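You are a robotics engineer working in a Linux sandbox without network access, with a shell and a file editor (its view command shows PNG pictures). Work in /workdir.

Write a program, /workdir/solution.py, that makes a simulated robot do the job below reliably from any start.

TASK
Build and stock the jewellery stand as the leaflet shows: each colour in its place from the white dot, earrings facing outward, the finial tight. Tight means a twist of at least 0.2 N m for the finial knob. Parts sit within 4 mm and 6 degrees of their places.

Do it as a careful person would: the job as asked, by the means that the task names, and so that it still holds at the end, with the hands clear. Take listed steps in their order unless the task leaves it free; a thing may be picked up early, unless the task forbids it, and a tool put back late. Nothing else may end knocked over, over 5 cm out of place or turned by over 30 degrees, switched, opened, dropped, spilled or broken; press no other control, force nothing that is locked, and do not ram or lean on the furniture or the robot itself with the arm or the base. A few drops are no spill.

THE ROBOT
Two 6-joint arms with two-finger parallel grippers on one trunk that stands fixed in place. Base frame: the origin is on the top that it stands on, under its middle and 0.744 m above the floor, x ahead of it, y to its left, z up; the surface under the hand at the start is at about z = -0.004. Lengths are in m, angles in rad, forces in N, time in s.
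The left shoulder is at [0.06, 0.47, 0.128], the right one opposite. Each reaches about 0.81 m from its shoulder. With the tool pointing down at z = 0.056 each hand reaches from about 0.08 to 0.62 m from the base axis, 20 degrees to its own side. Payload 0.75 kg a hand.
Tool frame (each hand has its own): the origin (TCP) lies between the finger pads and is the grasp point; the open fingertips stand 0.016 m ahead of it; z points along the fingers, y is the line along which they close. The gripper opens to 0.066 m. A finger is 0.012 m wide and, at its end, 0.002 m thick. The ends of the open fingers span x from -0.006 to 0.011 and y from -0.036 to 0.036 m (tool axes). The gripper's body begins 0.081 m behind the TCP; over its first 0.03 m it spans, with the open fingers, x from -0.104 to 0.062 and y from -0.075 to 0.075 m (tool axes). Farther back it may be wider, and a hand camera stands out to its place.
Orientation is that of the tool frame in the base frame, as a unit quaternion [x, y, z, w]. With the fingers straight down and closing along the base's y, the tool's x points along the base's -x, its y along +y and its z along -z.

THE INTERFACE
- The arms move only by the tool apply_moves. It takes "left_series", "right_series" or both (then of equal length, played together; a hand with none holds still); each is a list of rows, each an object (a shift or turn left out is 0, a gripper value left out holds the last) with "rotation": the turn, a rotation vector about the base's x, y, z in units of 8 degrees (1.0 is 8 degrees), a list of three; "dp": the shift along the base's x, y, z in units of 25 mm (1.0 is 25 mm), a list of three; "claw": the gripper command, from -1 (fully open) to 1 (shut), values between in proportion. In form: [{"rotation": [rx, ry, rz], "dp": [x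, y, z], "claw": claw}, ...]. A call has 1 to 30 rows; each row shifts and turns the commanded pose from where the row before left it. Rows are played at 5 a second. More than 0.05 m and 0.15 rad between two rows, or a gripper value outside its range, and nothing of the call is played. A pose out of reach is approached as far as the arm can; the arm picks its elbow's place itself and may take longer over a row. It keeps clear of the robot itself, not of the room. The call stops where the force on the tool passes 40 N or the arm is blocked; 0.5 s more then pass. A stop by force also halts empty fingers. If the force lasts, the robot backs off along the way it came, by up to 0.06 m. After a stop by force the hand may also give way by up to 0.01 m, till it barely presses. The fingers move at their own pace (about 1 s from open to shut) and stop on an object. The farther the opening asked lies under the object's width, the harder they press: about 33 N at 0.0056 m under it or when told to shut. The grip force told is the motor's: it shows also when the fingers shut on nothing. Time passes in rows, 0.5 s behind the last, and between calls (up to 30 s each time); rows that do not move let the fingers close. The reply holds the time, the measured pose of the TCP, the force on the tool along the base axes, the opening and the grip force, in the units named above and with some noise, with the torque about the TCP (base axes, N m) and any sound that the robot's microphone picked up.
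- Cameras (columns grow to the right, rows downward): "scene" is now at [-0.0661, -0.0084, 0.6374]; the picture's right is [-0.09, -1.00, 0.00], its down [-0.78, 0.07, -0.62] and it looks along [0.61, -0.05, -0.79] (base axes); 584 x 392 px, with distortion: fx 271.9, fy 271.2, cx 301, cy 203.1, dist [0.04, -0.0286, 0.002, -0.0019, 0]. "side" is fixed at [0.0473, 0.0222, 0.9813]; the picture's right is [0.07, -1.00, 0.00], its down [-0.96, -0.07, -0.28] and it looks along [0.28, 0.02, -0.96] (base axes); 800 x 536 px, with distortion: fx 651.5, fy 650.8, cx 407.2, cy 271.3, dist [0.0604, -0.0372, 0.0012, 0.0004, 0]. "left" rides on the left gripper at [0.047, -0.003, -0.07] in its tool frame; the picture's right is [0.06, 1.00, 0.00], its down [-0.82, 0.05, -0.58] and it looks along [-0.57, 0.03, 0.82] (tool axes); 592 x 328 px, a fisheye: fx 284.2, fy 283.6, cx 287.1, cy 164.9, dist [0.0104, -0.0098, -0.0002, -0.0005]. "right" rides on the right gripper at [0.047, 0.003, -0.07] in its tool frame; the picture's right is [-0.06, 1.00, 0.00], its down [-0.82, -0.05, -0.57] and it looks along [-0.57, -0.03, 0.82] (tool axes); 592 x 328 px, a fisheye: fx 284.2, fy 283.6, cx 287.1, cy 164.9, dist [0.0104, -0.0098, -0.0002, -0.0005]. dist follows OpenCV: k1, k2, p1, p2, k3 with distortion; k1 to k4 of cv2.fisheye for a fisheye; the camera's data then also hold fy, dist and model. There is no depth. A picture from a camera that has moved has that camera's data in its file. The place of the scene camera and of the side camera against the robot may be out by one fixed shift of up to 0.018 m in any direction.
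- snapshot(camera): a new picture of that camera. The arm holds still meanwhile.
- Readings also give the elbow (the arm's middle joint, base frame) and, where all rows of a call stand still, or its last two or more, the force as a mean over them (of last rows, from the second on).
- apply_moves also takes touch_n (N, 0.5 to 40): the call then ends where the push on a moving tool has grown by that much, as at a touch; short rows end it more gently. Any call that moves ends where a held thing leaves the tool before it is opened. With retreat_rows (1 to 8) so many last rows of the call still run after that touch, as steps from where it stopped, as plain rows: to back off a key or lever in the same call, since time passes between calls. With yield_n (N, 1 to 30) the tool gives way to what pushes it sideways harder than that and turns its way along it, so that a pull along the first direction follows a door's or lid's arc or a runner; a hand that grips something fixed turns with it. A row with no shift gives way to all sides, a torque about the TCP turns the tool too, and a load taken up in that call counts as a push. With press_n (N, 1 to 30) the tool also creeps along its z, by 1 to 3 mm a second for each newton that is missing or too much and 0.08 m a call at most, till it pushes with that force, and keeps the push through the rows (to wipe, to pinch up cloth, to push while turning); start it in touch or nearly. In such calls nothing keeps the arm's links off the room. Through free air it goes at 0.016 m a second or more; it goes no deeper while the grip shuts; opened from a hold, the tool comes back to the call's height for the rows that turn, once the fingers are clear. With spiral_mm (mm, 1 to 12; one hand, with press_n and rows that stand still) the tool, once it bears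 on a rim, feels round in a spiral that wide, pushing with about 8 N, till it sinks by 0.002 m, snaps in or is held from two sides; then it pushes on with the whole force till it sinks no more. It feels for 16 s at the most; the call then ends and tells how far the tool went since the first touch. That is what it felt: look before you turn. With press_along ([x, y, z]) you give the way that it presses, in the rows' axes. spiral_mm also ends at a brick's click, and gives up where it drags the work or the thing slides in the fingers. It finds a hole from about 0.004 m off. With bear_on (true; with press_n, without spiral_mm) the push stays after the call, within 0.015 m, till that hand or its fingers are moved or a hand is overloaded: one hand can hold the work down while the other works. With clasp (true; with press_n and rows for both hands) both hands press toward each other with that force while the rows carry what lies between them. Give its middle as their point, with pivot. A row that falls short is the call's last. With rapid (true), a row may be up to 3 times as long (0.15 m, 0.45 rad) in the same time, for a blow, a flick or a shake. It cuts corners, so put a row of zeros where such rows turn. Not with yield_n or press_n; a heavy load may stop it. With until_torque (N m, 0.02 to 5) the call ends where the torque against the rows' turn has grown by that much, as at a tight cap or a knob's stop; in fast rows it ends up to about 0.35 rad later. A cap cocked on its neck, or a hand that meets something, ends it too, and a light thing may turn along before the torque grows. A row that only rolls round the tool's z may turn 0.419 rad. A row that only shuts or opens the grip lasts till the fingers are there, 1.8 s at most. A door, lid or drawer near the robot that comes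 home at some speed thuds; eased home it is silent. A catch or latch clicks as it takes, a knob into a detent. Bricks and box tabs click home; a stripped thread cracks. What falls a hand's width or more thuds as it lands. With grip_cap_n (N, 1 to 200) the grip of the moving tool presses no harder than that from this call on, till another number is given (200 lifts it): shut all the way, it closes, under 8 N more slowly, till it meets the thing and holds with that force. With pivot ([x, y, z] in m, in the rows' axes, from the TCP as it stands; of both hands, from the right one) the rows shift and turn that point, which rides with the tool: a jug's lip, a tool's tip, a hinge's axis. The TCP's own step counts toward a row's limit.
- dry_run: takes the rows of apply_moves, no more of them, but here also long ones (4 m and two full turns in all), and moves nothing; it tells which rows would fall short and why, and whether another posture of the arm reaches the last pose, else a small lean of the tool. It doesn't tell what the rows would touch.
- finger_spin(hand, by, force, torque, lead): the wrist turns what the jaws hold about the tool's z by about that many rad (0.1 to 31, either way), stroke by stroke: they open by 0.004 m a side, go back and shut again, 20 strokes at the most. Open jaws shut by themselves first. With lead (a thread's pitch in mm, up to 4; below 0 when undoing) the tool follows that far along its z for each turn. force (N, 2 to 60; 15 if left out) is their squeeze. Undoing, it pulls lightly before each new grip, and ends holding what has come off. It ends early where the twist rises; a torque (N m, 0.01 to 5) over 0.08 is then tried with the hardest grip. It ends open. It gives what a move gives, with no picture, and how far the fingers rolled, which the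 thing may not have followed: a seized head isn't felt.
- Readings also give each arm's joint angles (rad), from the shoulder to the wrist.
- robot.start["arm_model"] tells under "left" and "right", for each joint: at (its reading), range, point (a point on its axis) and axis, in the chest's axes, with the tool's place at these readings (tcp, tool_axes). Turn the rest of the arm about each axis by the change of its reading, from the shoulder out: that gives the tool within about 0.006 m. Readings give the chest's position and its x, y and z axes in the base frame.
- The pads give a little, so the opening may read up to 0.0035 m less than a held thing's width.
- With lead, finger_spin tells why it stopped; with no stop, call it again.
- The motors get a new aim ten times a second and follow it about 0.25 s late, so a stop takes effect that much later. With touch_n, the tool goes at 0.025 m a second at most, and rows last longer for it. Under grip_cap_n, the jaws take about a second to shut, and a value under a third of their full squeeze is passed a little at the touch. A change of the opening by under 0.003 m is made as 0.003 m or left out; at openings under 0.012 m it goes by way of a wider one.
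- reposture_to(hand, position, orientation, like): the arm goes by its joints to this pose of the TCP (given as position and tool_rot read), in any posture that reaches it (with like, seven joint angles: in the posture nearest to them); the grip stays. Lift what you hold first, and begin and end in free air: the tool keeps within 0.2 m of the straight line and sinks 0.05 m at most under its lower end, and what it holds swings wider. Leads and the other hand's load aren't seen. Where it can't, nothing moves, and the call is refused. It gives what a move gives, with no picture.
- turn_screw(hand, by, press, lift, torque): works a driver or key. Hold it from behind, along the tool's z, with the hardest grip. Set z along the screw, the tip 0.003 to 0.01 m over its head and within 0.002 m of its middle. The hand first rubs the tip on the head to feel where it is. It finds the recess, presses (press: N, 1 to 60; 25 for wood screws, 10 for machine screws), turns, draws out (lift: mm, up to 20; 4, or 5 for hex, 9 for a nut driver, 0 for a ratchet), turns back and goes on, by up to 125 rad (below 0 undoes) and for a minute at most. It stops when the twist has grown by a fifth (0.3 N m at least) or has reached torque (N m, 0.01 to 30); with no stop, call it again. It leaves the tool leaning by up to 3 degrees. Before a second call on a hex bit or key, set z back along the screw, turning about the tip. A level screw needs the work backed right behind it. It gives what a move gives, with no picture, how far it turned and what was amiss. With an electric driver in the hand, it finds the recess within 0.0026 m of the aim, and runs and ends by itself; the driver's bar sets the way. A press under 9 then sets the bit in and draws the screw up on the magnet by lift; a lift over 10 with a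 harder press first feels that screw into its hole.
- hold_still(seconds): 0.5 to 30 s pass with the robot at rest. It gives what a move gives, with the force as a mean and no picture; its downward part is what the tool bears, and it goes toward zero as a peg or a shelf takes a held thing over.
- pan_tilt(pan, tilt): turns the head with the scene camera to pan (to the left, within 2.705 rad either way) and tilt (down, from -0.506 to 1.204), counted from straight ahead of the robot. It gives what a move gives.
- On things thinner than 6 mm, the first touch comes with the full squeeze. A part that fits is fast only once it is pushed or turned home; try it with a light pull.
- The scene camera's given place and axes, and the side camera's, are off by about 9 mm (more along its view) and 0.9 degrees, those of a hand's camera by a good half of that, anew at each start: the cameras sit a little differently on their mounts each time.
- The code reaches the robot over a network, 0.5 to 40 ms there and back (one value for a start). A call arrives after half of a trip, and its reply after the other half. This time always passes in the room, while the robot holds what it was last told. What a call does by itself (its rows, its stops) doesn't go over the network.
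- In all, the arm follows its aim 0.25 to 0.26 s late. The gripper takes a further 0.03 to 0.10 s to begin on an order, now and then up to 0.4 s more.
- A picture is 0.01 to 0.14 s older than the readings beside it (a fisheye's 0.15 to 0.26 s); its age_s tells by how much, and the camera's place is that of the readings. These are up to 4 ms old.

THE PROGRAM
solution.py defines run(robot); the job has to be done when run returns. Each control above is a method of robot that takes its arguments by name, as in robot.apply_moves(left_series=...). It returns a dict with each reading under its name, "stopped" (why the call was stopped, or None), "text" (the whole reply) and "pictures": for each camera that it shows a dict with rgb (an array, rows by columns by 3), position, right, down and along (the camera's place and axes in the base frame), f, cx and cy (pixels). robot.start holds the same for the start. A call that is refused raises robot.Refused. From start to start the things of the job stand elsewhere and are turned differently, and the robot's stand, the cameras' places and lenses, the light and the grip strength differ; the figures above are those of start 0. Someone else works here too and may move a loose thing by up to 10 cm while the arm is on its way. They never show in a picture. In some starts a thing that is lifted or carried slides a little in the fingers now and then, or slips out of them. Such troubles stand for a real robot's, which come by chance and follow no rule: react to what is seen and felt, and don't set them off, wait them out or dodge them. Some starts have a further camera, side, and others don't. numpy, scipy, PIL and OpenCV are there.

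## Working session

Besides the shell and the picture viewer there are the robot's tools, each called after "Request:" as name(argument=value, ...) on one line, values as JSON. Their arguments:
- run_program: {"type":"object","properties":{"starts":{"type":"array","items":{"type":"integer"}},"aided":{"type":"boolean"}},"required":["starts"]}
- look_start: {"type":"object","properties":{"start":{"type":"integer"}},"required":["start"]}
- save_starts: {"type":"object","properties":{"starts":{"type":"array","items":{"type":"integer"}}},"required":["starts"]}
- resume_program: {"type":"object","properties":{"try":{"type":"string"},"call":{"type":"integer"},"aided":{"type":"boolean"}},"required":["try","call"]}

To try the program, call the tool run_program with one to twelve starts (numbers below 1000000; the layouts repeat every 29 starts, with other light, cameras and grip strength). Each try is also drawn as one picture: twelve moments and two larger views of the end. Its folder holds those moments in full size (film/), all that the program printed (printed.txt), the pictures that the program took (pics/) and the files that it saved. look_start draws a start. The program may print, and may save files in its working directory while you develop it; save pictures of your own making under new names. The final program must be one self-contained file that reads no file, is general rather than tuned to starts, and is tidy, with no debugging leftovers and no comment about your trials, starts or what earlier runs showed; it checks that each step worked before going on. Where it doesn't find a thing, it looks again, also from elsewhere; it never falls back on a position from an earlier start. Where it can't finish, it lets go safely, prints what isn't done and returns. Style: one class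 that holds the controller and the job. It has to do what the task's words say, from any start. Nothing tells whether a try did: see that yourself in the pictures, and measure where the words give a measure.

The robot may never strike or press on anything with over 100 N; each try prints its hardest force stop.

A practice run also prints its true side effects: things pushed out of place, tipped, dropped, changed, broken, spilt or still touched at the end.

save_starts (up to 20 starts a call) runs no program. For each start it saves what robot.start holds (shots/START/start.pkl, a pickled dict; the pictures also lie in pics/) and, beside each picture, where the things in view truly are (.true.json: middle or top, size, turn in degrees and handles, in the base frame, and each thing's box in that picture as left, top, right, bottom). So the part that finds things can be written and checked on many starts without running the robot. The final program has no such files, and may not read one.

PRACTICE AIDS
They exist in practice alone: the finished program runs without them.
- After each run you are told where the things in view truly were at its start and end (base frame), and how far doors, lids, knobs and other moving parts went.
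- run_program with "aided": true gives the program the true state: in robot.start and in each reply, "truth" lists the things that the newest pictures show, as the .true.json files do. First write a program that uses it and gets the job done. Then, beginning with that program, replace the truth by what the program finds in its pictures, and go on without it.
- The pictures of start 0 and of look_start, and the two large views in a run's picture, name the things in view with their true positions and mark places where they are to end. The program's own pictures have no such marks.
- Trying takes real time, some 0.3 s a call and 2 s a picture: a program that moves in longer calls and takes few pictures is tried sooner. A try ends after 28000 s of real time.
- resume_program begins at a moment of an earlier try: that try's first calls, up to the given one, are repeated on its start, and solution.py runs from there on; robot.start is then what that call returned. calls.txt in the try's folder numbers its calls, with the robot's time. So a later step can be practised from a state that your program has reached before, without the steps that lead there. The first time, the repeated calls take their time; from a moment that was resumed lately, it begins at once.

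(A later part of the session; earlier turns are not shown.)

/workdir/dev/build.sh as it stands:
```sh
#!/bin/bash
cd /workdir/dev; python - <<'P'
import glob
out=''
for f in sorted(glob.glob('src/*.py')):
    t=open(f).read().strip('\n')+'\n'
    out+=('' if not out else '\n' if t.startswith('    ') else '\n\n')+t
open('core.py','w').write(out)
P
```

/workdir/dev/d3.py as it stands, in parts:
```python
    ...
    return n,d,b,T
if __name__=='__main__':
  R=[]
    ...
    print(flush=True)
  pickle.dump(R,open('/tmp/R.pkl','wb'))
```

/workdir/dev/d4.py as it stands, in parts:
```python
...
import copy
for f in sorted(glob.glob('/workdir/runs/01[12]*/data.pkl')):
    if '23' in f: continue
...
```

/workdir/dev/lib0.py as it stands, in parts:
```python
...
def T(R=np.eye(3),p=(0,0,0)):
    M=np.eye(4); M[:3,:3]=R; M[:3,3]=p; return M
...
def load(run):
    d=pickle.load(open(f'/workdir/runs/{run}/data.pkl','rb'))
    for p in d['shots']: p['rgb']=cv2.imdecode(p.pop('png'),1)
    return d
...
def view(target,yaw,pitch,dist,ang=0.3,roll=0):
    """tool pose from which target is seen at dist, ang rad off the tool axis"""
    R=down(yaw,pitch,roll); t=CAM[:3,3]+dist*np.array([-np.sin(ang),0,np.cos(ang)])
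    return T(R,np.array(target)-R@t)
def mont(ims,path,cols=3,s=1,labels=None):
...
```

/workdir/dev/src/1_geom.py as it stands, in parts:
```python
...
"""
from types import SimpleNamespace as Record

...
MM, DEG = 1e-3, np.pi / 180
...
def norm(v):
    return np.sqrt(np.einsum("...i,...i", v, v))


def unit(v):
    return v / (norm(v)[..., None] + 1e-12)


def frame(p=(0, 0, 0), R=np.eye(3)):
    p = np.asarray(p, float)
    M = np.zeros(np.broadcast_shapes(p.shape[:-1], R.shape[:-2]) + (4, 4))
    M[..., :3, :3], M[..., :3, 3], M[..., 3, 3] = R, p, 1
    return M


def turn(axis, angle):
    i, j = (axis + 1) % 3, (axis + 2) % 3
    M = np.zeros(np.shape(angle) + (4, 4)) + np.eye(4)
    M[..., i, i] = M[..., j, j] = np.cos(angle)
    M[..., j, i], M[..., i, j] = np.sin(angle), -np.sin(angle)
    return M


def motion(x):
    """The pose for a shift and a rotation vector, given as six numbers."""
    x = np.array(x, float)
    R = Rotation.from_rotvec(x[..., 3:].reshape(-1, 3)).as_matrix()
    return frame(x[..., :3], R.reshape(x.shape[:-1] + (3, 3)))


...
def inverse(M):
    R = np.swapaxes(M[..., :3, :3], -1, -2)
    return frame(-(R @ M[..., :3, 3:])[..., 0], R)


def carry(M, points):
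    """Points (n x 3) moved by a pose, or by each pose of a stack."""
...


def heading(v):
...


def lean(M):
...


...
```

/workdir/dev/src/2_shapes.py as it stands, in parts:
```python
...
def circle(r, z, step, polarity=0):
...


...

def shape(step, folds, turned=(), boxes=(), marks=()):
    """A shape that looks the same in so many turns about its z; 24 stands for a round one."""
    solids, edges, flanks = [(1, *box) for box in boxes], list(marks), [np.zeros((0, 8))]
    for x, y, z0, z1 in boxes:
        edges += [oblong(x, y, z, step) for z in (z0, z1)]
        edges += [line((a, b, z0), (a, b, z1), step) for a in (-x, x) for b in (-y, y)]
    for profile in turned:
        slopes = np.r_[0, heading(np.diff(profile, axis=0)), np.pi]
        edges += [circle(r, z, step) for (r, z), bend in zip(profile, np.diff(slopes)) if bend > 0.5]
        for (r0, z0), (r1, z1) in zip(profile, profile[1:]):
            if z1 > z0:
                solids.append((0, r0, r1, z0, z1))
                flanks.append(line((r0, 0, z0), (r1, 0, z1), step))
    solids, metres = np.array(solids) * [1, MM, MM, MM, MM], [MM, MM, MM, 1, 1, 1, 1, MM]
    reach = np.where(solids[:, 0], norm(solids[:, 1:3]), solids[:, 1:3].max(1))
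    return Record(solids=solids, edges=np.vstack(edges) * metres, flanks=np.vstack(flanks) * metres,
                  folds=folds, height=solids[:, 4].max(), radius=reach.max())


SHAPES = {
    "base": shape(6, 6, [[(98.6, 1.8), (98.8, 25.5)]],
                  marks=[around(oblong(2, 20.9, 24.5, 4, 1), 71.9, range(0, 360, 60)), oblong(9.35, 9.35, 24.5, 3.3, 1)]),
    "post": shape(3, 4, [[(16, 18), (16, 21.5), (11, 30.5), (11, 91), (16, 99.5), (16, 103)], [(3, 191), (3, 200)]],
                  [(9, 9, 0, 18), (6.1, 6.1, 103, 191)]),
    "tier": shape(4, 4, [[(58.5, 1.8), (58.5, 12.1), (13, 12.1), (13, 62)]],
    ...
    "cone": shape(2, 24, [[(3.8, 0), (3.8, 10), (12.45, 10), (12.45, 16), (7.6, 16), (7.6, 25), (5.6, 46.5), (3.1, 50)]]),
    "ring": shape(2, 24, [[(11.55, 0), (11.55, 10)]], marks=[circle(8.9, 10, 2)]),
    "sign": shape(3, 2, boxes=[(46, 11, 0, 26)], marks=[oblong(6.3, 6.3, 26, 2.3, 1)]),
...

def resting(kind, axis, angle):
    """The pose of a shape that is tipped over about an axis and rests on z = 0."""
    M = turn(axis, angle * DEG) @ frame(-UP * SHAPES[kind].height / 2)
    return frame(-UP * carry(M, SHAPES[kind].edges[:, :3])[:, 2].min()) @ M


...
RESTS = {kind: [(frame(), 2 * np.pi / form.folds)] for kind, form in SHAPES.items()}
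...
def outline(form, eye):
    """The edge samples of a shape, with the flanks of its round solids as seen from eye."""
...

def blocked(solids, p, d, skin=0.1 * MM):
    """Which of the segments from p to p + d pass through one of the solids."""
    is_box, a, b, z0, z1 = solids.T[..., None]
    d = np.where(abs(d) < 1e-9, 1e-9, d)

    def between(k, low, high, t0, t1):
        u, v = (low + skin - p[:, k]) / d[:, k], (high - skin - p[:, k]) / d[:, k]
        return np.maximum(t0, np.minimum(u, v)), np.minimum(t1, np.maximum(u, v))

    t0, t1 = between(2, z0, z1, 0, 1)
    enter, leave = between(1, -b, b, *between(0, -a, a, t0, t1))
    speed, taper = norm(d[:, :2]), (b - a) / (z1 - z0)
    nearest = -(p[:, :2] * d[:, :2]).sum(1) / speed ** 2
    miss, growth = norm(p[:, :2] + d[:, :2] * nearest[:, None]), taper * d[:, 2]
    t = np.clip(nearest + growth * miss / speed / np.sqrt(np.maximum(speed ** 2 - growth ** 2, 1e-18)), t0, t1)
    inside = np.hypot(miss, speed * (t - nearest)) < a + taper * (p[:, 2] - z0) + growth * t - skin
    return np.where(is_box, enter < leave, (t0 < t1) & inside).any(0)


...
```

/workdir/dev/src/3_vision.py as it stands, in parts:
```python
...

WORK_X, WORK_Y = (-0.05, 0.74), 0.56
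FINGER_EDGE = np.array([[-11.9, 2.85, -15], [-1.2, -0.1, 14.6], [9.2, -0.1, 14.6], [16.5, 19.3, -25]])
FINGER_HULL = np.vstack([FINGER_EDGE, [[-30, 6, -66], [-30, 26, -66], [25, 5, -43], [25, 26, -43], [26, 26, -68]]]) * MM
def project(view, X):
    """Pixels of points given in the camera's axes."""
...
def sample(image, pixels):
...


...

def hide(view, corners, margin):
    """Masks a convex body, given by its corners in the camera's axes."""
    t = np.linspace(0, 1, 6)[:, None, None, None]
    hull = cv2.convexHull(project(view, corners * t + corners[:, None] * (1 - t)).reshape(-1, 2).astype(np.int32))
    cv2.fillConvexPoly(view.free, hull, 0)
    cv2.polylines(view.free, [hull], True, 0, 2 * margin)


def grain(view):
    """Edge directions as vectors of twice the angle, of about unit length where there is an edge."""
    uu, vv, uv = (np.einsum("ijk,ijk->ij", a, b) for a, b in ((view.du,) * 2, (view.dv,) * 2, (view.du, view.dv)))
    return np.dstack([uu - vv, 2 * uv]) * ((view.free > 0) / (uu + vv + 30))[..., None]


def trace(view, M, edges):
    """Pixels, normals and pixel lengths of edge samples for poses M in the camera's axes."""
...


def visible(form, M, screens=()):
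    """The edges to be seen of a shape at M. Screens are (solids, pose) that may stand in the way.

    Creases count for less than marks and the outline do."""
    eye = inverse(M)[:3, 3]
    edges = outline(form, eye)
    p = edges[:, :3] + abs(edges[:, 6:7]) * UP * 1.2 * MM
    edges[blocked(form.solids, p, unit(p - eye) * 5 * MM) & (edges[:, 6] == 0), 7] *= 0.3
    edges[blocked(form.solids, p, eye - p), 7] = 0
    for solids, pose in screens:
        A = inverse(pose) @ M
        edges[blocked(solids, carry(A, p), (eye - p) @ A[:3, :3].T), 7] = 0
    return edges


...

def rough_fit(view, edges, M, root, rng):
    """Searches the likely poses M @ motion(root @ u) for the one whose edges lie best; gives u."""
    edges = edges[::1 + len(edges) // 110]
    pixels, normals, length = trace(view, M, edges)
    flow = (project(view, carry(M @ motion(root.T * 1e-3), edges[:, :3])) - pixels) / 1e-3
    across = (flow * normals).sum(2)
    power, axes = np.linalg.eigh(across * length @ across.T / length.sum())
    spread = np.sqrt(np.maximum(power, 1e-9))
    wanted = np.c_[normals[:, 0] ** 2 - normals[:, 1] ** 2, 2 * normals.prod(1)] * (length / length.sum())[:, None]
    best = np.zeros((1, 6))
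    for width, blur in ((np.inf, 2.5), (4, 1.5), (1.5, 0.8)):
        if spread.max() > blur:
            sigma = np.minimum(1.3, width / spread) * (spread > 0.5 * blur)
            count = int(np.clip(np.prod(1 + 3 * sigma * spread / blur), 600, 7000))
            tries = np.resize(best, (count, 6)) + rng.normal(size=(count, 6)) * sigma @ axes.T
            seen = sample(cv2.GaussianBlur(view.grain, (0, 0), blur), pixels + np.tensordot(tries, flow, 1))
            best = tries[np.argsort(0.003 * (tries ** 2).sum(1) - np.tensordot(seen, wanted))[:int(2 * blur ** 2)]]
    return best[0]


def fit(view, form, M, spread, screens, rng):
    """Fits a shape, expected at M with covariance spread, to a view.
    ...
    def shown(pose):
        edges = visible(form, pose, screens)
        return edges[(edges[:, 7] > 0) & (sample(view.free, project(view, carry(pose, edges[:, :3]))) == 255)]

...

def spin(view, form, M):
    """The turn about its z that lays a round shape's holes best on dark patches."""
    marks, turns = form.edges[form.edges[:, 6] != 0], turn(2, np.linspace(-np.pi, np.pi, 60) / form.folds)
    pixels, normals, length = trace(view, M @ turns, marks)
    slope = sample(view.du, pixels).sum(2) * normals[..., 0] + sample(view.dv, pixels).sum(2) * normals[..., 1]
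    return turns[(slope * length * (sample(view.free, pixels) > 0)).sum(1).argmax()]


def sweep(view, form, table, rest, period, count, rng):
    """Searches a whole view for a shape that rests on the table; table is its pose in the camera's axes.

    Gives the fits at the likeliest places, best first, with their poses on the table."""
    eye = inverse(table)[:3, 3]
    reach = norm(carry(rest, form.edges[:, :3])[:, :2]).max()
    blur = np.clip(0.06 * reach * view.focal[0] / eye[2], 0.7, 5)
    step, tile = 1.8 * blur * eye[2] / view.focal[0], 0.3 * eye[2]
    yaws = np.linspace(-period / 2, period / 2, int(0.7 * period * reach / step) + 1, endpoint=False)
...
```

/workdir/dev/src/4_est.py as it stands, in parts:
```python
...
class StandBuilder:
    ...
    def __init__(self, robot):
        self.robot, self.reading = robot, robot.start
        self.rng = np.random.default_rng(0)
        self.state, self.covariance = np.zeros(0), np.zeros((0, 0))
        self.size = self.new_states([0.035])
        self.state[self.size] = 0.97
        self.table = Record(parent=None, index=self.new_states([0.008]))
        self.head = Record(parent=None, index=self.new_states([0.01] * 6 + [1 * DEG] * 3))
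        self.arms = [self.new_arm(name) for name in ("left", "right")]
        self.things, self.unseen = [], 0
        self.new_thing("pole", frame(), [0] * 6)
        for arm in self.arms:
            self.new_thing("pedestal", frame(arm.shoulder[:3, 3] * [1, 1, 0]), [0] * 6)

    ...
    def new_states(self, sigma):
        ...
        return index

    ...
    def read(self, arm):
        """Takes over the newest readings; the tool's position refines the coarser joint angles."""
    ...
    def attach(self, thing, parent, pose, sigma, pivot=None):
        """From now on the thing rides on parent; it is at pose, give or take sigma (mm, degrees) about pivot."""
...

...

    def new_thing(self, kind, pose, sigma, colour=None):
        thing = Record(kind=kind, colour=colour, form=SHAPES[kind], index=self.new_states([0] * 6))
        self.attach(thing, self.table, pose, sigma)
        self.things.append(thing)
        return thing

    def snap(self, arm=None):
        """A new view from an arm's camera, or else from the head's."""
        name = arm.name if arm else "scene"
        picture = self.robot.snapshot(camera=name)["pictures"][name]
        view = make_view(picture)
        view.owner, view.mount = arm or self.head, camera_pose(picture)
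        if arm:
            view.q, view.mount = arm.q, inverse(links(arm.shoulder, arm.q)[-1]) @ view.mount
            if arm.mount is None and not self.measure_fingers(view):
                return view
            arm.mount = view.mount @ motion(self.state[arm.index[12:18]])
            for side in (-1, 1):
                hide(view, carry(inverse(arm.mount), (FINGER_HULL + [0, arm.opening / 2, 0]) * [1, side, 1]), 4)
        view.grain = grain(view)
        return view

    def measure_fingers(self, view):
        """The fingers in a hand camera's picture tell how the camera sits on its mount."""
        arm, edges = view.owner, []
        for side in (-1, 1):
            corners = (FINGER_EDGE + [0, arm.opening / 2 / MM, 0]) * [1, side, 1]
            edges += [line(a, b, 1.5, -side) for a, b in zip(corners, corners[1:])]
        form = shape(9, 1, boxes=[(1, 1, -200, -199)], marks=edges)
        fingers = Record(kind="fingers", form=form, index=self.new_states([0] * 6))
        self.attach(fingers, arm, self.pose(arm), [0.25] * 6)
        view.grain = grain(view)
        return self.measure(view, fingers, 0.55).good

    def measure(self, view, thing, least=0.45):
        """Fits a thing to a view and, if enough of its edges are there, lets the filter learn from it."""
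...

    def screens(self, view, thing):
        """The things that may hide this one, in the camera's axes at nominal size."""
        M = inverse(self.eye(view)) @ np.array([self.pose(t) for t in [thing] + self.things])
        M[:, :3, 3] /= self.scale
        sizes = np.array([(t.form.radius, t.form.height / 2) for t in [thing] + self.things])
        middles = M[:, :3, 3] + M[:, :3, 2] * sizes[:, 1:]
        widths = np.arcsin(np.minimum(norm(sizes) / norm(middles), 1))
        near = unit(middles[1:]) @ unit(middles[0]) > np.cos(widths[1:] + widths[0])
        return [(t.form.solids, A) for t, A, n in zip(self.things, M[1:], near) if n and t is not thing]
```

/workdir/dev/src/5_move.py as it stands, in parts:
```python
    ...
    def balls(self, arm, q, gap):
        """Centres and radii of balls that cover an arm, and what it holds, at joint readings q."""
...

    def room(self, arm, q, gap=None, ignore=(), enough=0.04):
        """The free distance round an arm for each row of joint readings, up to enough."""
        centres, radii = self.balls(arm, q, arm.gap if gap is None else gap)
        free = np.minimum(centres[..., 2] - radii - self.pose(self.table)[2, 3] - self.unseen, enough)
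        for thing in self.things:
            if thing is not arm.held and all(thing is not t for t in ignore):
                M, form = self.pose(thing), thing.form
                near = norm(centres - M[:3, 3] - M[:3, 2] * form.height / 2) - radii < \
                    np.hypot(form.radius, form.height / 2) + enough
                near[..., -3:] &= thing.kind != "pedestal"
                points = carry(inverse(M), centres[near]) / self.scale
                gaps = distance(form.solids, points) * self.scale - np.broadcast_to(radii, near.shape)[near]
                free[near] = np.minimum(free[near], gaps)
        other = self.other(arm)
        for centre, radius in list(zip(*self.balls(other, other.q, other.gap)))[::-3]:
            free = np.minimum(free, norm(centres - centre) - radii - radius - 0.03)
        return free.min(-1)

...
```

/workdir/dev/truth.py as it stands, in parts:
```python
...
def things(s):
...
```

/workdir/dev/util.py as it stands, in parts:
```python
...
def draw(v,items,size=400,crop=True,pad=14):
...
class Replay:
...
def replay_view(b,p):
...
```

View /tmp/v/a.png

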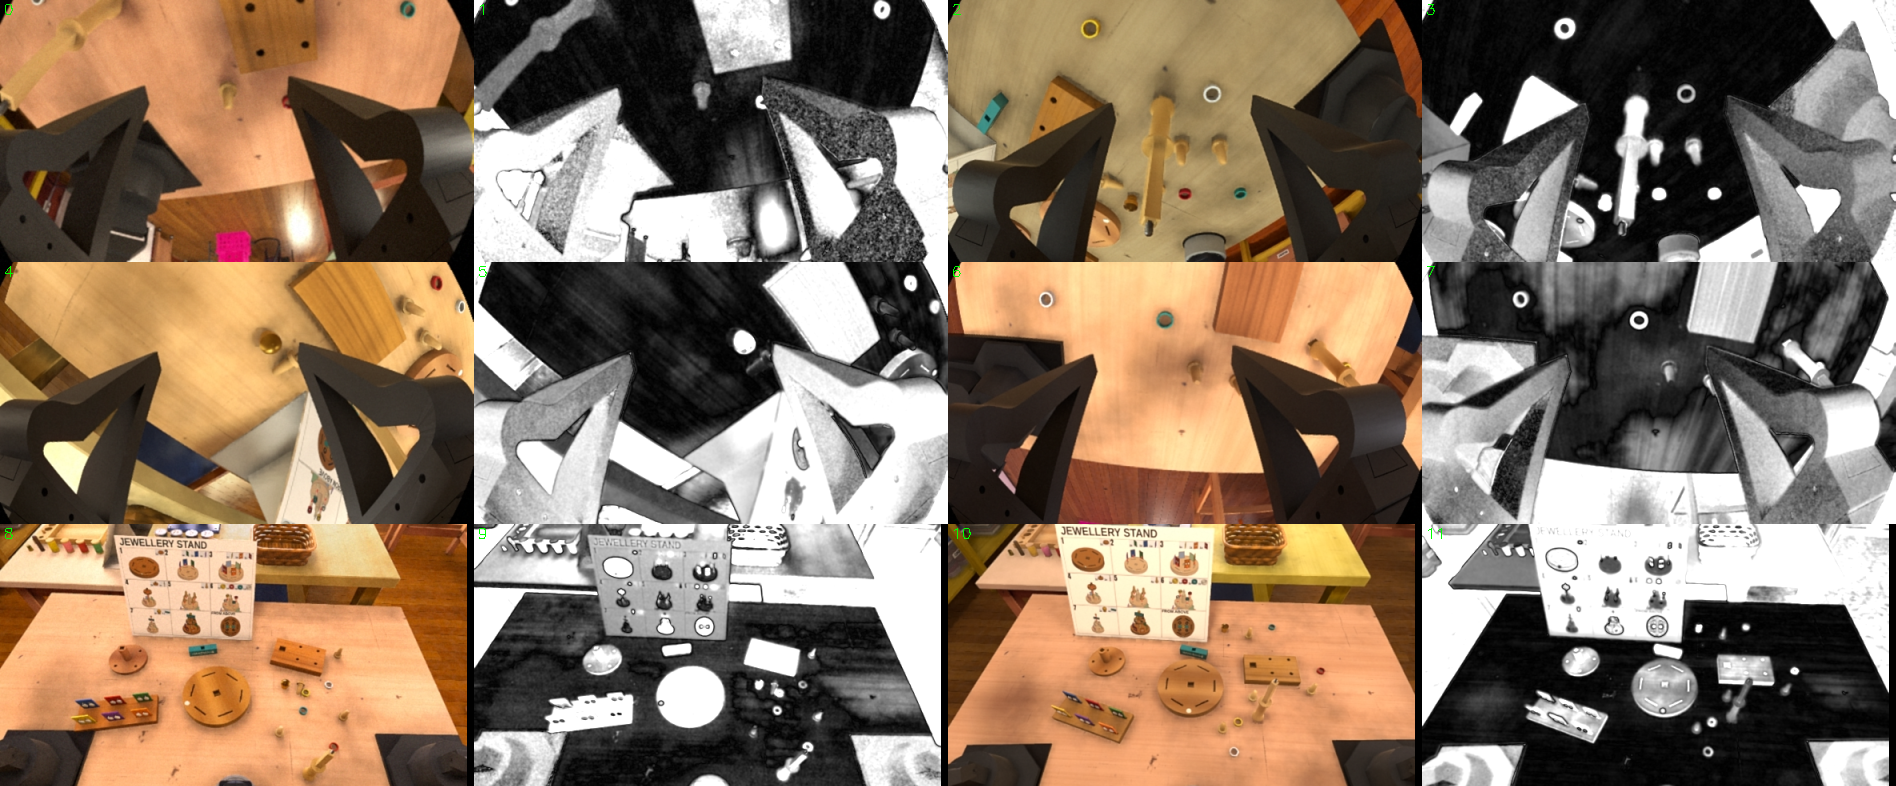

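```bash
cd /workdir/dev; python - <<'E'
t=open('src/2_shapes.py').read()
t=t.replace("boxes=(), marks=()):","boxes=(), marks=(), crease=0.3):").replace("folds=folds, height","folds=folds, crease=crease, height")
t=t.replace("[[(11.55, 0), (11.55, 10)]], marks=[circle(8.9, 10, 2)])","[[(11.65, 0), (11.65, 10)]], marks=[circle(8.9, 10, 2)], crease=1.5)")
t=t.replace('''def blocked(solids''','''def corners(solid):
    is_box, a, b, z0, z1 = solid
    if is_box:
        return np.array([(x, y, z) for x in (-a, a) for y in (-b, b) for z in (z0, z1)])
    return np.vstack([circle(a, z0, a / 2), circle(b, z1, b / 2)])[:, :3]


def blocked(solids''')
open('src/2_shapes.py','w').write(t)
t=open('src/3_vision.py').read()
t=t.replace("7] *= 0.3","7] *= form.crease").replace("Creases count for less than marks and the outline do.","Creases have a weight of their own against marks and the outline.")
a=t.index("def hide("); b=t.index("def grain(")
t=t[:a]+'''def silhouette(view, bodies):
    """The mask of convex bodies, each given by its corners in the camera's axes."""
    mask, t = np.zeros_like(view.free), np.linspace(0, 0.5, 4)[:, None, None, None]
    for body in bodies:
        points = body * t + body[:, None] * (1 - t)
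        points = points[unit(points)[..., 2] > 0.3]
        if len(points):
            cv2.fillConvexPoly(mask, cv2.convexHull(project(view, points).round().astype(np.int32)), 1)
    return mask


def grown(mask, margin):
    return cv2.dilate(mask, np.ones((2 * margin + 1,) * 2)) > 0


def tint(colours):
    """Two numbers for the hue and, with little weight, one for the brightness."""
    return np.log(np.add(colours, 8)) @ np.array([[1, 0, 0.07], [-1, 0.7, 0.07], [0, -0.7, 0.07]])


def standing_out(view, mask):
    """How well, from 0 to 1, a patch differs in colour from what lies round it."""
    free = view.free > 0
    inner, outer = tint(view.colour[free & (mask > 0)]), tint(view.colour[free & grown(mask, 5) & ~grown(mask, 2)])
    if min(len(inner), len(outer)) < 9:
        return 0
    a, b = np.mean(inner, 0), np.median(outer, 0)
    return np.mean((inner - b) @ (a - b) > np.percentile((outer - b) @ (a - b), [55, 70, 85])[:, None])


'''+t[b:]
a=t.index("def sweep(")
t=t[:a]+'''def sweep(view, form, table, rest, period, far):
    """Searches a whole view for a shape that rests on the table, whose pose in the camera's axes is given.

    Yields the likeliest poses on the table, best first, each with its covariance."""
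    eye = inverse(table)[:3, 3]
    reach = norm(carry(rest, form.edges[:, :3])[:, :2]).max()
    blur = np.clip(0.06 * reach * view.focal[0] / eye[2], 0.7, 4)
    step, tile = 1.8 * blur * eye[2] / view.focal[0], 0.3 * eye[2]
    yaws = np.linspace(-period / 2, period / 2, int(0.7 * period * reach / step) + 1, endpoint=False)
    offsets = np.mgrid[-tile / 2:tile / 2:step, -tile / 2:tile / 2:step, 0:1].reshape(3, -1).T
    blurred, spots = cv2.GaussianBlur(view.grain, (0, 0), blur), np.zeros((0, 5))
    for centre in table_grid(tile):
        if norm(centre - eye) > far:
            continue
        shifts = offsets[sample(view.free, project(view, carry(table, centre + offsets))) > 0]
        scores = []
        for M in table @ frame(centre) @ turn(2, yaws) @ rest if len(shifts) else ():
            edges = visible(form, M)
            edges = edges[::1 + len(edges) // 60]
            pixels, normals, length = trace(view, M, edges)
            flow = (project(view, carry(M, edges[:, :3]) + 1e-4 * table[:3, :3].T[:, None]) - pixels) / 1e-4
            scores.append(agreement(blurred, pixels + np.tensordot(shifts, flow, 1), normals, length))
        if scores:
            spots = np.vstack([spots, np.c_[centre + shifts, yaws[np.argmax(scores, 0)], np.max(scores, 0)]])
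    while len(spots):
        spot = spots[spots[:, 4].argmax()]
        spots = spots[norm(spots[:, :3] - spot[:3]) > 3 * step]
        pose = frame(spot[:3]) @ turn(2, spot[3]) @ rest
        shifts = np.vstack([0.7 * step * np.eye(2, 3), 0.03 * eye[2] * (eye - spot[:3])]) @ pose[:3, :3]
        spread = np.diag([0.5 * MM] * 3 + [0.7 * DEG] * 3) ** 2
        spread[:3, :3] += shifts.T @ shifts
        spread[3:, 3:] += np.outer(rest[2, :3], rest[2, :3]) * (1.5 * step / reach) ** 2
        yield pose, spread
'''
t=t.replace('''    wanted = np.c_[normals[:, 0] ** 2 - normals[:, 1] ** 2, 2 * normals.prod(1)] * (length / length.sum())[:, None]
''','')
t=t.replace('''            seen = sample(cv2.GaussianBlur(view.grain, (0, 0), blur), pixels + np.tensordot(tries, flow, 1))
            best = tries[np.argsort(0.003 * (tries ** 2).sum(1) - np.tensordot(seen, wanted))[:int(2 * blur ** 2)]]
''','''            blurred = cv2.GaussianBlur(view.grain, (0, 0), blur)
            scores = agreement(blurred, pixels + np.tensordot(tries, flow, 1), normals, length)
            best = tries[np.argsort(0.003 * (tries ** 2).sum(1) - scores)[:int(2 * blur ** 2)]]
''')
t=t.replace('''def rough_fit(''','''def agreement(directions, pixels, normals, length):
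    """How well edge samples, in each of several placings, lie along a picture's edges."""
    wanted = np.c_[normals[:, 0] ** 2 - normals[:, 1] ** 2, 2 * normals.prod(1)] * length[:, None]
    return np.tensordot(sample(directions, pixels), wanted) / length.sum()


def rough_fit(''')
t=t.replace('''(eye - p) @ A[:3, :3].T), 7] = 0
    return edges
''','''(eye - p) @ A[:3, :3].T), 7] = 0
    return edges[edges[:, 7] > 0]
''')
t=t.replace("return edges[(edges[:, 7] > 0) & (sample(view.free, project(view, carry(pose, edges[:, :3]))) == 255)]","return edges[sample(view.free, project(view, carry(pose, edges[:, :3]))) == 255]")
t=t.replace("WORK_X, WORK_Y = (-0.05, 0.74), 0.56\n","")
t=t.replace("def spin(",'''def table_grid(step):
    """Points over the part of the table that the arms can reach."""
    return np.mgrid[-0.05:0.72 + step / 2:step, -0.55:0.55 + step / 2:step, 0:1].reshape(3, -1).T


def spin(''')
open('src/3_vision.py','w').write(t)

t=open('src/4_est.py').read()
t=t.replace('''            for side in (-1, 1):
                hide(view, carry(inverse(arm.mount), (FINGER_HULL + [0, arm.opening / 2, 0]) * [1, side, 1]), 4)
''','''            finger = FINGER_HULL + [0, arm.opening / 2, 0]
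            view.free[grown(silhouette(view, carry(inverse(arm.mount), [finger, finger * [1, -1, 1]])), 3)] = 0
''')
t=t.replace("corners = (FINGER_EDGE","points = (FINGER_EDGE").replace("zip(corners, corners[1:])","zip(points, points[1:])")
t=t.replace("self.things, self.unseen = [], 0","self.things = []")
t=t.replace('''    def screens(self, view, thing):''','''    def as_seen(self, view, thing):
        """A thing's pose in a camera's axes, as if it had its nominal size."""
        M = inverse(self.eye(view)) @ self.pose(thing)
        M[:3, 3] /= self.scale
        return M

    def sized(self, pose):
        return frame(pose[..., :3, 3] * self.scale, pose[..., :3, :3])

    def screens(self, view, thing):''')
t=t.replace('''        M = inverse(self.eye(view)) @ np.array([self.pose(t) for t in [thing] + self.things])
        M[:, :3, 3] /= self.scale
''','''        M = np.array([self.as_seen(view, t) for t in [thing] + self.things])
''')
t=t.replace('''    def new_thing(self, kind, pose, sigma, colour=None):
        thing = Record(kind=kind, colour=colour, form=SHAPES[kind], index=self.new_states([0] * 6))
        self.attach(thing, self.table, pose, sigma)
''','''    def new_thing(self, kind, parent, pose, sigma):
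        thing = Record(kind=kind, form=SHAPES[kind], index=self.new_states([0] * 6), colour=None, evidence=0, seat=None)
        self.attach(thing, parent, pose, sigma)
''')
t=t.replace('self.new_thing("pole", frame()','self.new_thing("pole", self.table, frame()').replace('self.new_thing("pedestal", frame(','self.new_thing("pedestal", self.table, frame(')
open('src/4_est.py','w').write(t)

t=open('src/5_move.py').read()
t=t.replace("def room(self, arm, q, gap=None, ignore=(), enough=0.04):","def room(self, arm, q, gap, ignore=(), floor=0.03, enough=0.04):").replace("self.balls(arm, q, arm.gap if gap is None else gap)","self.balls(arm, q, gap)").replace("- self.unseen,","- floor,")
t=t.replace("corners","stops")
open('src/5_move.py','w').write(t)
E
cat > src/3z_job.py <<'E'
# The job, as the leaflet shows it. Angles count from the base's x, with the white dot at 270 degrees.

LARGE = {"leaflet": 1, "base": 1, "block": 1, "rack": 1, "tier": 1, "sign": 1, "post": 1}
SMALL = {"cone": 4, "ring": 4, "finial": 1}
CARD_STEPS = [{"green": 60, "blue": 120, "purple": 180}, {"yellow": 0, "orange": 300, "red": 240}]
RING_PLACES = {"yellow": 135, "red": 45, "teal": 315, "white": 225}
CARD_COLOURS = {"green": (75, 130, 50), "blue": (45, 85, 150), "purple": (105, 50, 130),
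                "yellow": (205, 165, 30), "orange": (210, 105, 25), "red": (175, 35, 35)}
RING_COLOURS = {"yellow": (205, 165, 30), "red": (175, 35, 35), "teal": (40, 125, 110), "white": (225, 210, 195),
                None: (200, 145, 90)}
E
cat > src/6_find.py <<'E'
    # Finding the parts.

    def all(self, kind):
        return [thing for thing in self.things if thing.kind == kind]

    def loose(self, kinds):
        return [thing for thing in self.things if thing.kind in kinds and thing.parent is self.table]

    def candidates(self, view, kind):
        """The places at which a view seems to show a kind of thing on the table."""
        form, table = SHAPES[kind], self.as_seen(view, self.table)
        for rest, period in RESTS[kind]:
            for pose, spread in islice(sweep(view, form, table, rest, period, 0.32 if kind in SMALL else 2), 10):
                found = fit(view, form, table @ pose, spread, (), self.rng)
                if kind in ("base", "tier"):
                    pose = pose @ motion(found.twist)
                    pose = pose @ spin(view, form, table @ pose)
                    found = fit(view, form, table @ pose, spread / 9, (), self.rng)
                found.kind, found.pose, found.colour = kind, pose @ motion(found.twist), None
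                M = table @ found.pose
                if found.share < 0.4 or found.length < 0.7 * trace(view, M, visible(form, M))[2].sum():
                    continue
                if kind == "ring":
                    rim = np.median(tint(sample(view.colour, project(view, carry(M, RING_RIM)))), 0)
                    found.colour = min(RING_COLOURS, key=lambda name: norm(rim - tint(RING_COLOURS[name])))
                found.mask = silhouette(view, [carry(M, corners(solid)) for solid in form.solids])
                quality = found.share * (0.4 + 0.6 * standing_out(view, found.mask))
                found.evidence = (quality - 0.25) * found.length / (1 + form.crease)
                if quality > 0.38 and (found.colour or kind != "ring"):
                    yield found

    def discover(self, view, kinds):
        """Searches a view for loose things of some kinds, and takes note of them. Gives those that it shows."""
        others = [t for t in self.things if t.kind not in kinds or t.parent is not self.table]
        taken = silhouette(view, [carry(self.as_seen(view, t), corners(s)) for t in others for s in t.form.solids])
        view.free[grown(taken, 2)] = 0
        view.grain, shown = grain(view), []
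        for found in sorted((f for kind in kinds for f in self.candidates(view, kind)), key=lambda f: -f.evidence):
            if taken[found.mask > 0].mean() < 0.35 and sum(t.kind == found.kind for t in shown) < kinds[found.kind]:
                taken |= found.mask
                shown.append(self.note(view, found))
        return shown

    def note(self, view, found):
        """Enters a find, unless the thing there is better known already."""
        pose = self.pose(self.table) @ self.sized(found.pose)
        for thing in self.loose(SMALL if found.kind in SMALL else [found.kind]):
            if found.kind in LARGE or norm((self.pose(thing) - pose)[:2] @ [0, 0, 0.02, 1]) < 0.022:
                break
        else:
            thing = self.new_thing(found.kind, self.table, pose, [0] * 6)
        if found.evidence > thing.evidence:
            thing.kind, thing.form, thing.colour = found.kind, SHAPES[found.kind], found.colour
            aside, thing.evidence = 3 if view.fisheye else 15, found.evidence
            if lean(pose) < 0.1:
                level = frame([*pose[:2, 3], self.pose(self.table)[2, 3]]) @ turn(2, heading(pose[:, 0]))
                self.attach(thing, self.table, level, [aside, aside, 0.1, 0.1, 0.1, 3])
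            else:
                self.attach(thing, self.table, pose, [aside, aside, aside / 2, 2, 2, 3])
            self.measure(view, thing)
        return thing
E
sed -i 's/^from types import/from itertools import islice\nfrom types import/' src/1_geom.py
python - <<'E'
t=open('src/2_shapes.py').read()
t=t.replace('''

def resting(''','''RING_RIM = circle(10.2, 10, 3)[:, :3] * MM


def resting(''')
open('src/2_shapes.py','w').write(t)
E
./build.sh
cat > d5.py <<'E'
from util import *
from truth import things
import glob,time,sys
def loadrun(f):
    d=pickle.load(open(f,'rb'))
    for p in d['shots']: p['rgb']=cv2.imdecode(p['png'],1)
    return d
class B(StandBuilder):
    def note(s,v,f):
        pose=s.pose(s.table)@s.sized(f.pose); c=(pose@[0,0,SHAPES[f.kind].height/2,1])[:2]; M=s.as_seen(v,s.table)@f.pose
        t=min(s.T,key=lambda t:norm(c-t['centre'][:2])); e=norm(c-t['centre'][:2])
        ok=(kind(t)==f.kind and (t['tilt']>30)==(lean(pose)>1) and e<.025) or (f.kind=='finial' and e>.025)
        if f.kind in SMALL: s.R.append(dict(ok=ok,k=f.kind[0]+'L'*int(lean(pose)>1)+(f.colour or ' ')[0],share=f.share,ev=f.evidence,so=standing_out(v,f.mask),n=s.n,im=draw(v,[(M,visible(SHAPES[f.kind],M))],100,pad=8),rim=np.median(sample(v.colour,project(v,carry(M,RING_RIM))),0)))
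        return super().note(v,f)
if __name__=='__main__':
  R=[]; ims=[]
  for f in sorted(glob.glob('/workdir/runs/01[12]*/data.pkl')):
    n=int(f.split('start')[1].split('/')[0]); d=loadrun(f); b=B(Replay(d)); b.R=R; b.n=n; b.T=things(n); t0=time.time()
    v=replay_view(b,d['shots'][0]); S=b.discover(v,LARGE); print(n,[(t.kind[:2],int(t.evidence)) for t in S],'%.1f'%(time.time()-t0),end=' ')
    ims.append(draw(v,[(b.as_seen(v,t),visible(t.form,b.as_seen(v,t))) for t in S],440))
    if n==23: print(); continue
    for p in d['shots'][3:]:
        v=replay_view(b,p)
        if p['tag']=='cal': b.measure(v,b.all('base')[0])
        if p['tag']=='survey':
            for t in S: b.measure(v,t,.55)
            b.discover(v,SMALL)
    print({k:len(b.all(k)) for k in SMALL},[t.colour for t in b.all('ring')],'%.1f'%(time.time()-t0),flush=True)
  mont(ims,'/tmp/v/b.png',4); pickle.dump(R,open('/tmp/R.pkl','wb'))
  S=[r for r in R if not r['ok']][:48]; print(len(S),len(R)); S+=sorted([r for r in R if r['ok']],key=lambda r:r['share'])[:24]
  mont([r['im'] for r in S],'/tmp/v/a.png',12,1.3,['%s %d %d %d'%(r['k'],r['share']*100,r['so']*100,r['ev']) for r in S])
E
OPENBLAS_NUM_THREADS=1 python d5.py
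```

```text
0 [('ra', 104), ('bl', 85), ('po', 25), ('si', 22)] 3.7 Traceback (most recent call last):
  File "/workdir/dev/d5.py", line 24, in <module>
    if p['tag']=='cal': b.measure(v,b.all('base')[0])
                                    ~~~~~~~~~~~~~^^^
IndexError: list index out of range
```

View /tmp/v/a.png

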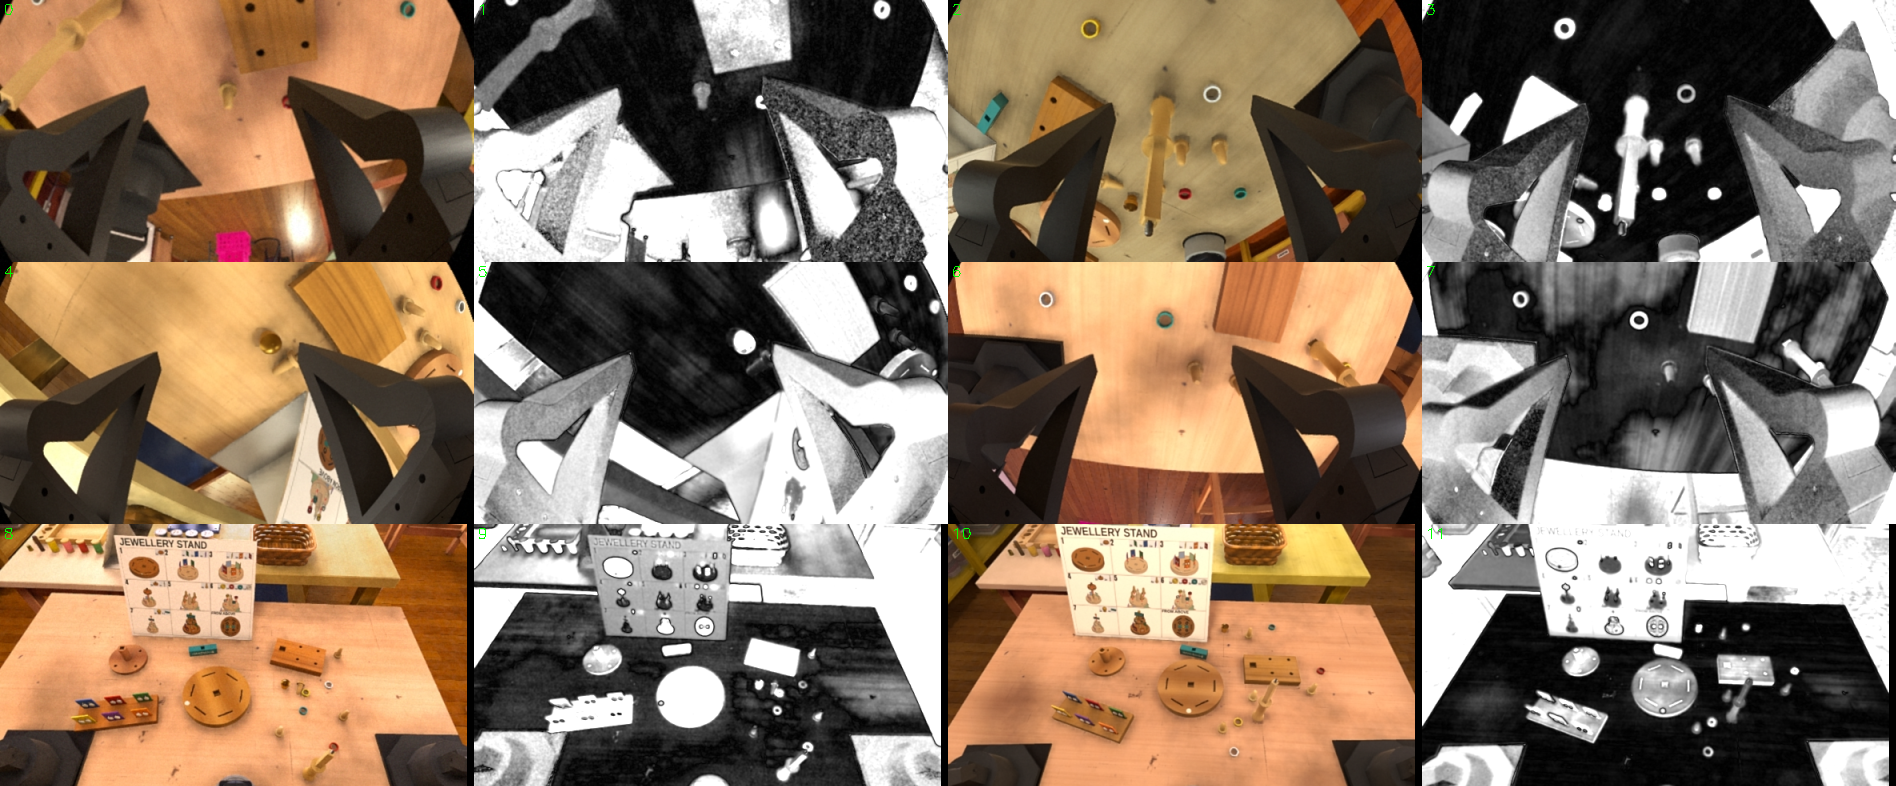

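```bash
cd /workdir/dev; python - <<'E'
t=open('src/4_est.py').read()
a=t.index("    def screens(")
t=t[:a]+'''    def scenery(self, view):
        return [thing for thing in self.things if thing.kind != "pole" or view.owner is not self.head]

    def screens(self, view, thing):
        """The things that may hide this one: their solids and their poses as seen."""
        things = [thing] + [t for t in self.scenery(view) if t is not thing]
        M = np.array([self.as_seen(view, t) for t in things])
        sizes = np.array([(t.form.radius, t.form.height / 2) for t in things])
        middles = M[:, :3, 3] + M[:, :3, 2] * sizes[:, 1:]
        widths = np.arcsin(np.minimum(norm(sizes) / norm(middles), 1))
        near = unit(middles) @ unit(middles[0]) > np.cos(widths + widths[0])
        return [(t.form.solids, A) for t, A, n in zip(things, M, near) if n and t is not thing]
'''
open('src/4_est.py','w').write(t)
t=open('src/6_find.py').read()
t=t.replace("others = [t for t in self.things if","others = [t for t in self.scenery(view) if")
open('src/6_find.py','w').write(t)
E
./build.sh; OPENBLAS_NUM_THREADS=1 python d5.py
```

```text
0 [('ba', 186), ('le', 168), ('ra', 130), ('ti', 103), ('bl', 100), ('si', 54), ('po', 40)] 5.3 {'cone': 1, 'ring': 2, 'finial': 1} ['white', 'red'] 12.3
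10 [('ba', 229), ('le', 158), ('ra', 142), ('ti', 121), ('bl', 105), ('po', 84), ('si', 63)] 5.1 {'cone': 2, 'ring': 1, 'finial': 2} ['red'] 10.5
13 [('le', 254), ('ba', 174), ('bl', 98), ('ra', 90), ('ti', 68), ('po', 54), ('si', 38)] 5.2 {'cone': 2, 'ring': 1, 'finial': 1} ['white'] 10.3
16 [('ba', 211), ('le', 119), ('bl', 103), ('ra', 91), ('ti', 82), ('si', 52), ('po', 23)] 4.9 {'cone': 5, 'ring': 1, 'finial': 1} ['red'] 12.5
19 [('ba', 180), ('ra', 120), ('le', 112), ('bl', 100), ('ti', 88), ('po', 61), ('si', 54)] 5.1 {'cone': 1, 'ring': 1, 'finial': 1} ['white'] 10.8
20 [('ba', 220), ('ti', 110), ('bl', 110), ('ra', 91), ('le', 83), ('po', 53), ('si', 27)] 4.9 {'cone': 5, 'ring': 0, 'finial': 0} [] 11.0
23 [('ba', 234), ('le', 231), ('bl', 111), ('ti', 106), ('ra', 92), ('si', 70), ('po', 38)] 5.1 
24 [('ba', 172), ('bl', 99), ('ra', 87), ('ti', 84), ('le', 83), ('si', 52), ('po', 38)] 4.8 {'cone': 2, 'ring': 2, 'finial': 2} ['white', 'red'] 11.6
27 [('ba', 219), ('le', 207), ('ra', 118), ('ti', 114), ('bl', 113), ('po', 55), ('si', 55)] 5.2 {'cone': 2, 'ring': 4, 'finial': 0} ['white', 'yellow', 'red', 'white'] 12.9
28 [('ba', 220), ('le', 212), ('ra', 118), ('bl', 101), ('ti', 97), ('po', 59), ('si', 51)] 5.0 {'cone': 1, 'ring': 3, 'finial': 1} ['yellow', 'red', 'white'] 12.2
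3 [('ba', 210), ('le', 154), ('ra', 105), ('ti', 101), ('si', 55), ('po', 34), ('bl', 23)] 5.0 {'cone': 0, 'ring': 0, 'finial': 0} [] 10.0
5 [('ba', 225), ('le', 116), ('bl', 107), ('ra', 94), ('po', 76), ('ti', 55), ('si', 48)] 5.3 {'cone': 4, 'ring': 3, 'finial': 1} ['red', 'yellow', 'white'] 13.0
9 [('ba', 195), ('le', 181), ('bl', 89), ('ti', 79), ('ra', 76), ('si', 40), ('po', 32)] 5.0 {'cone': 4, 'ring': 3, 'finial': 1} ['white', 'red', 'white'] 11.3
10 84
```

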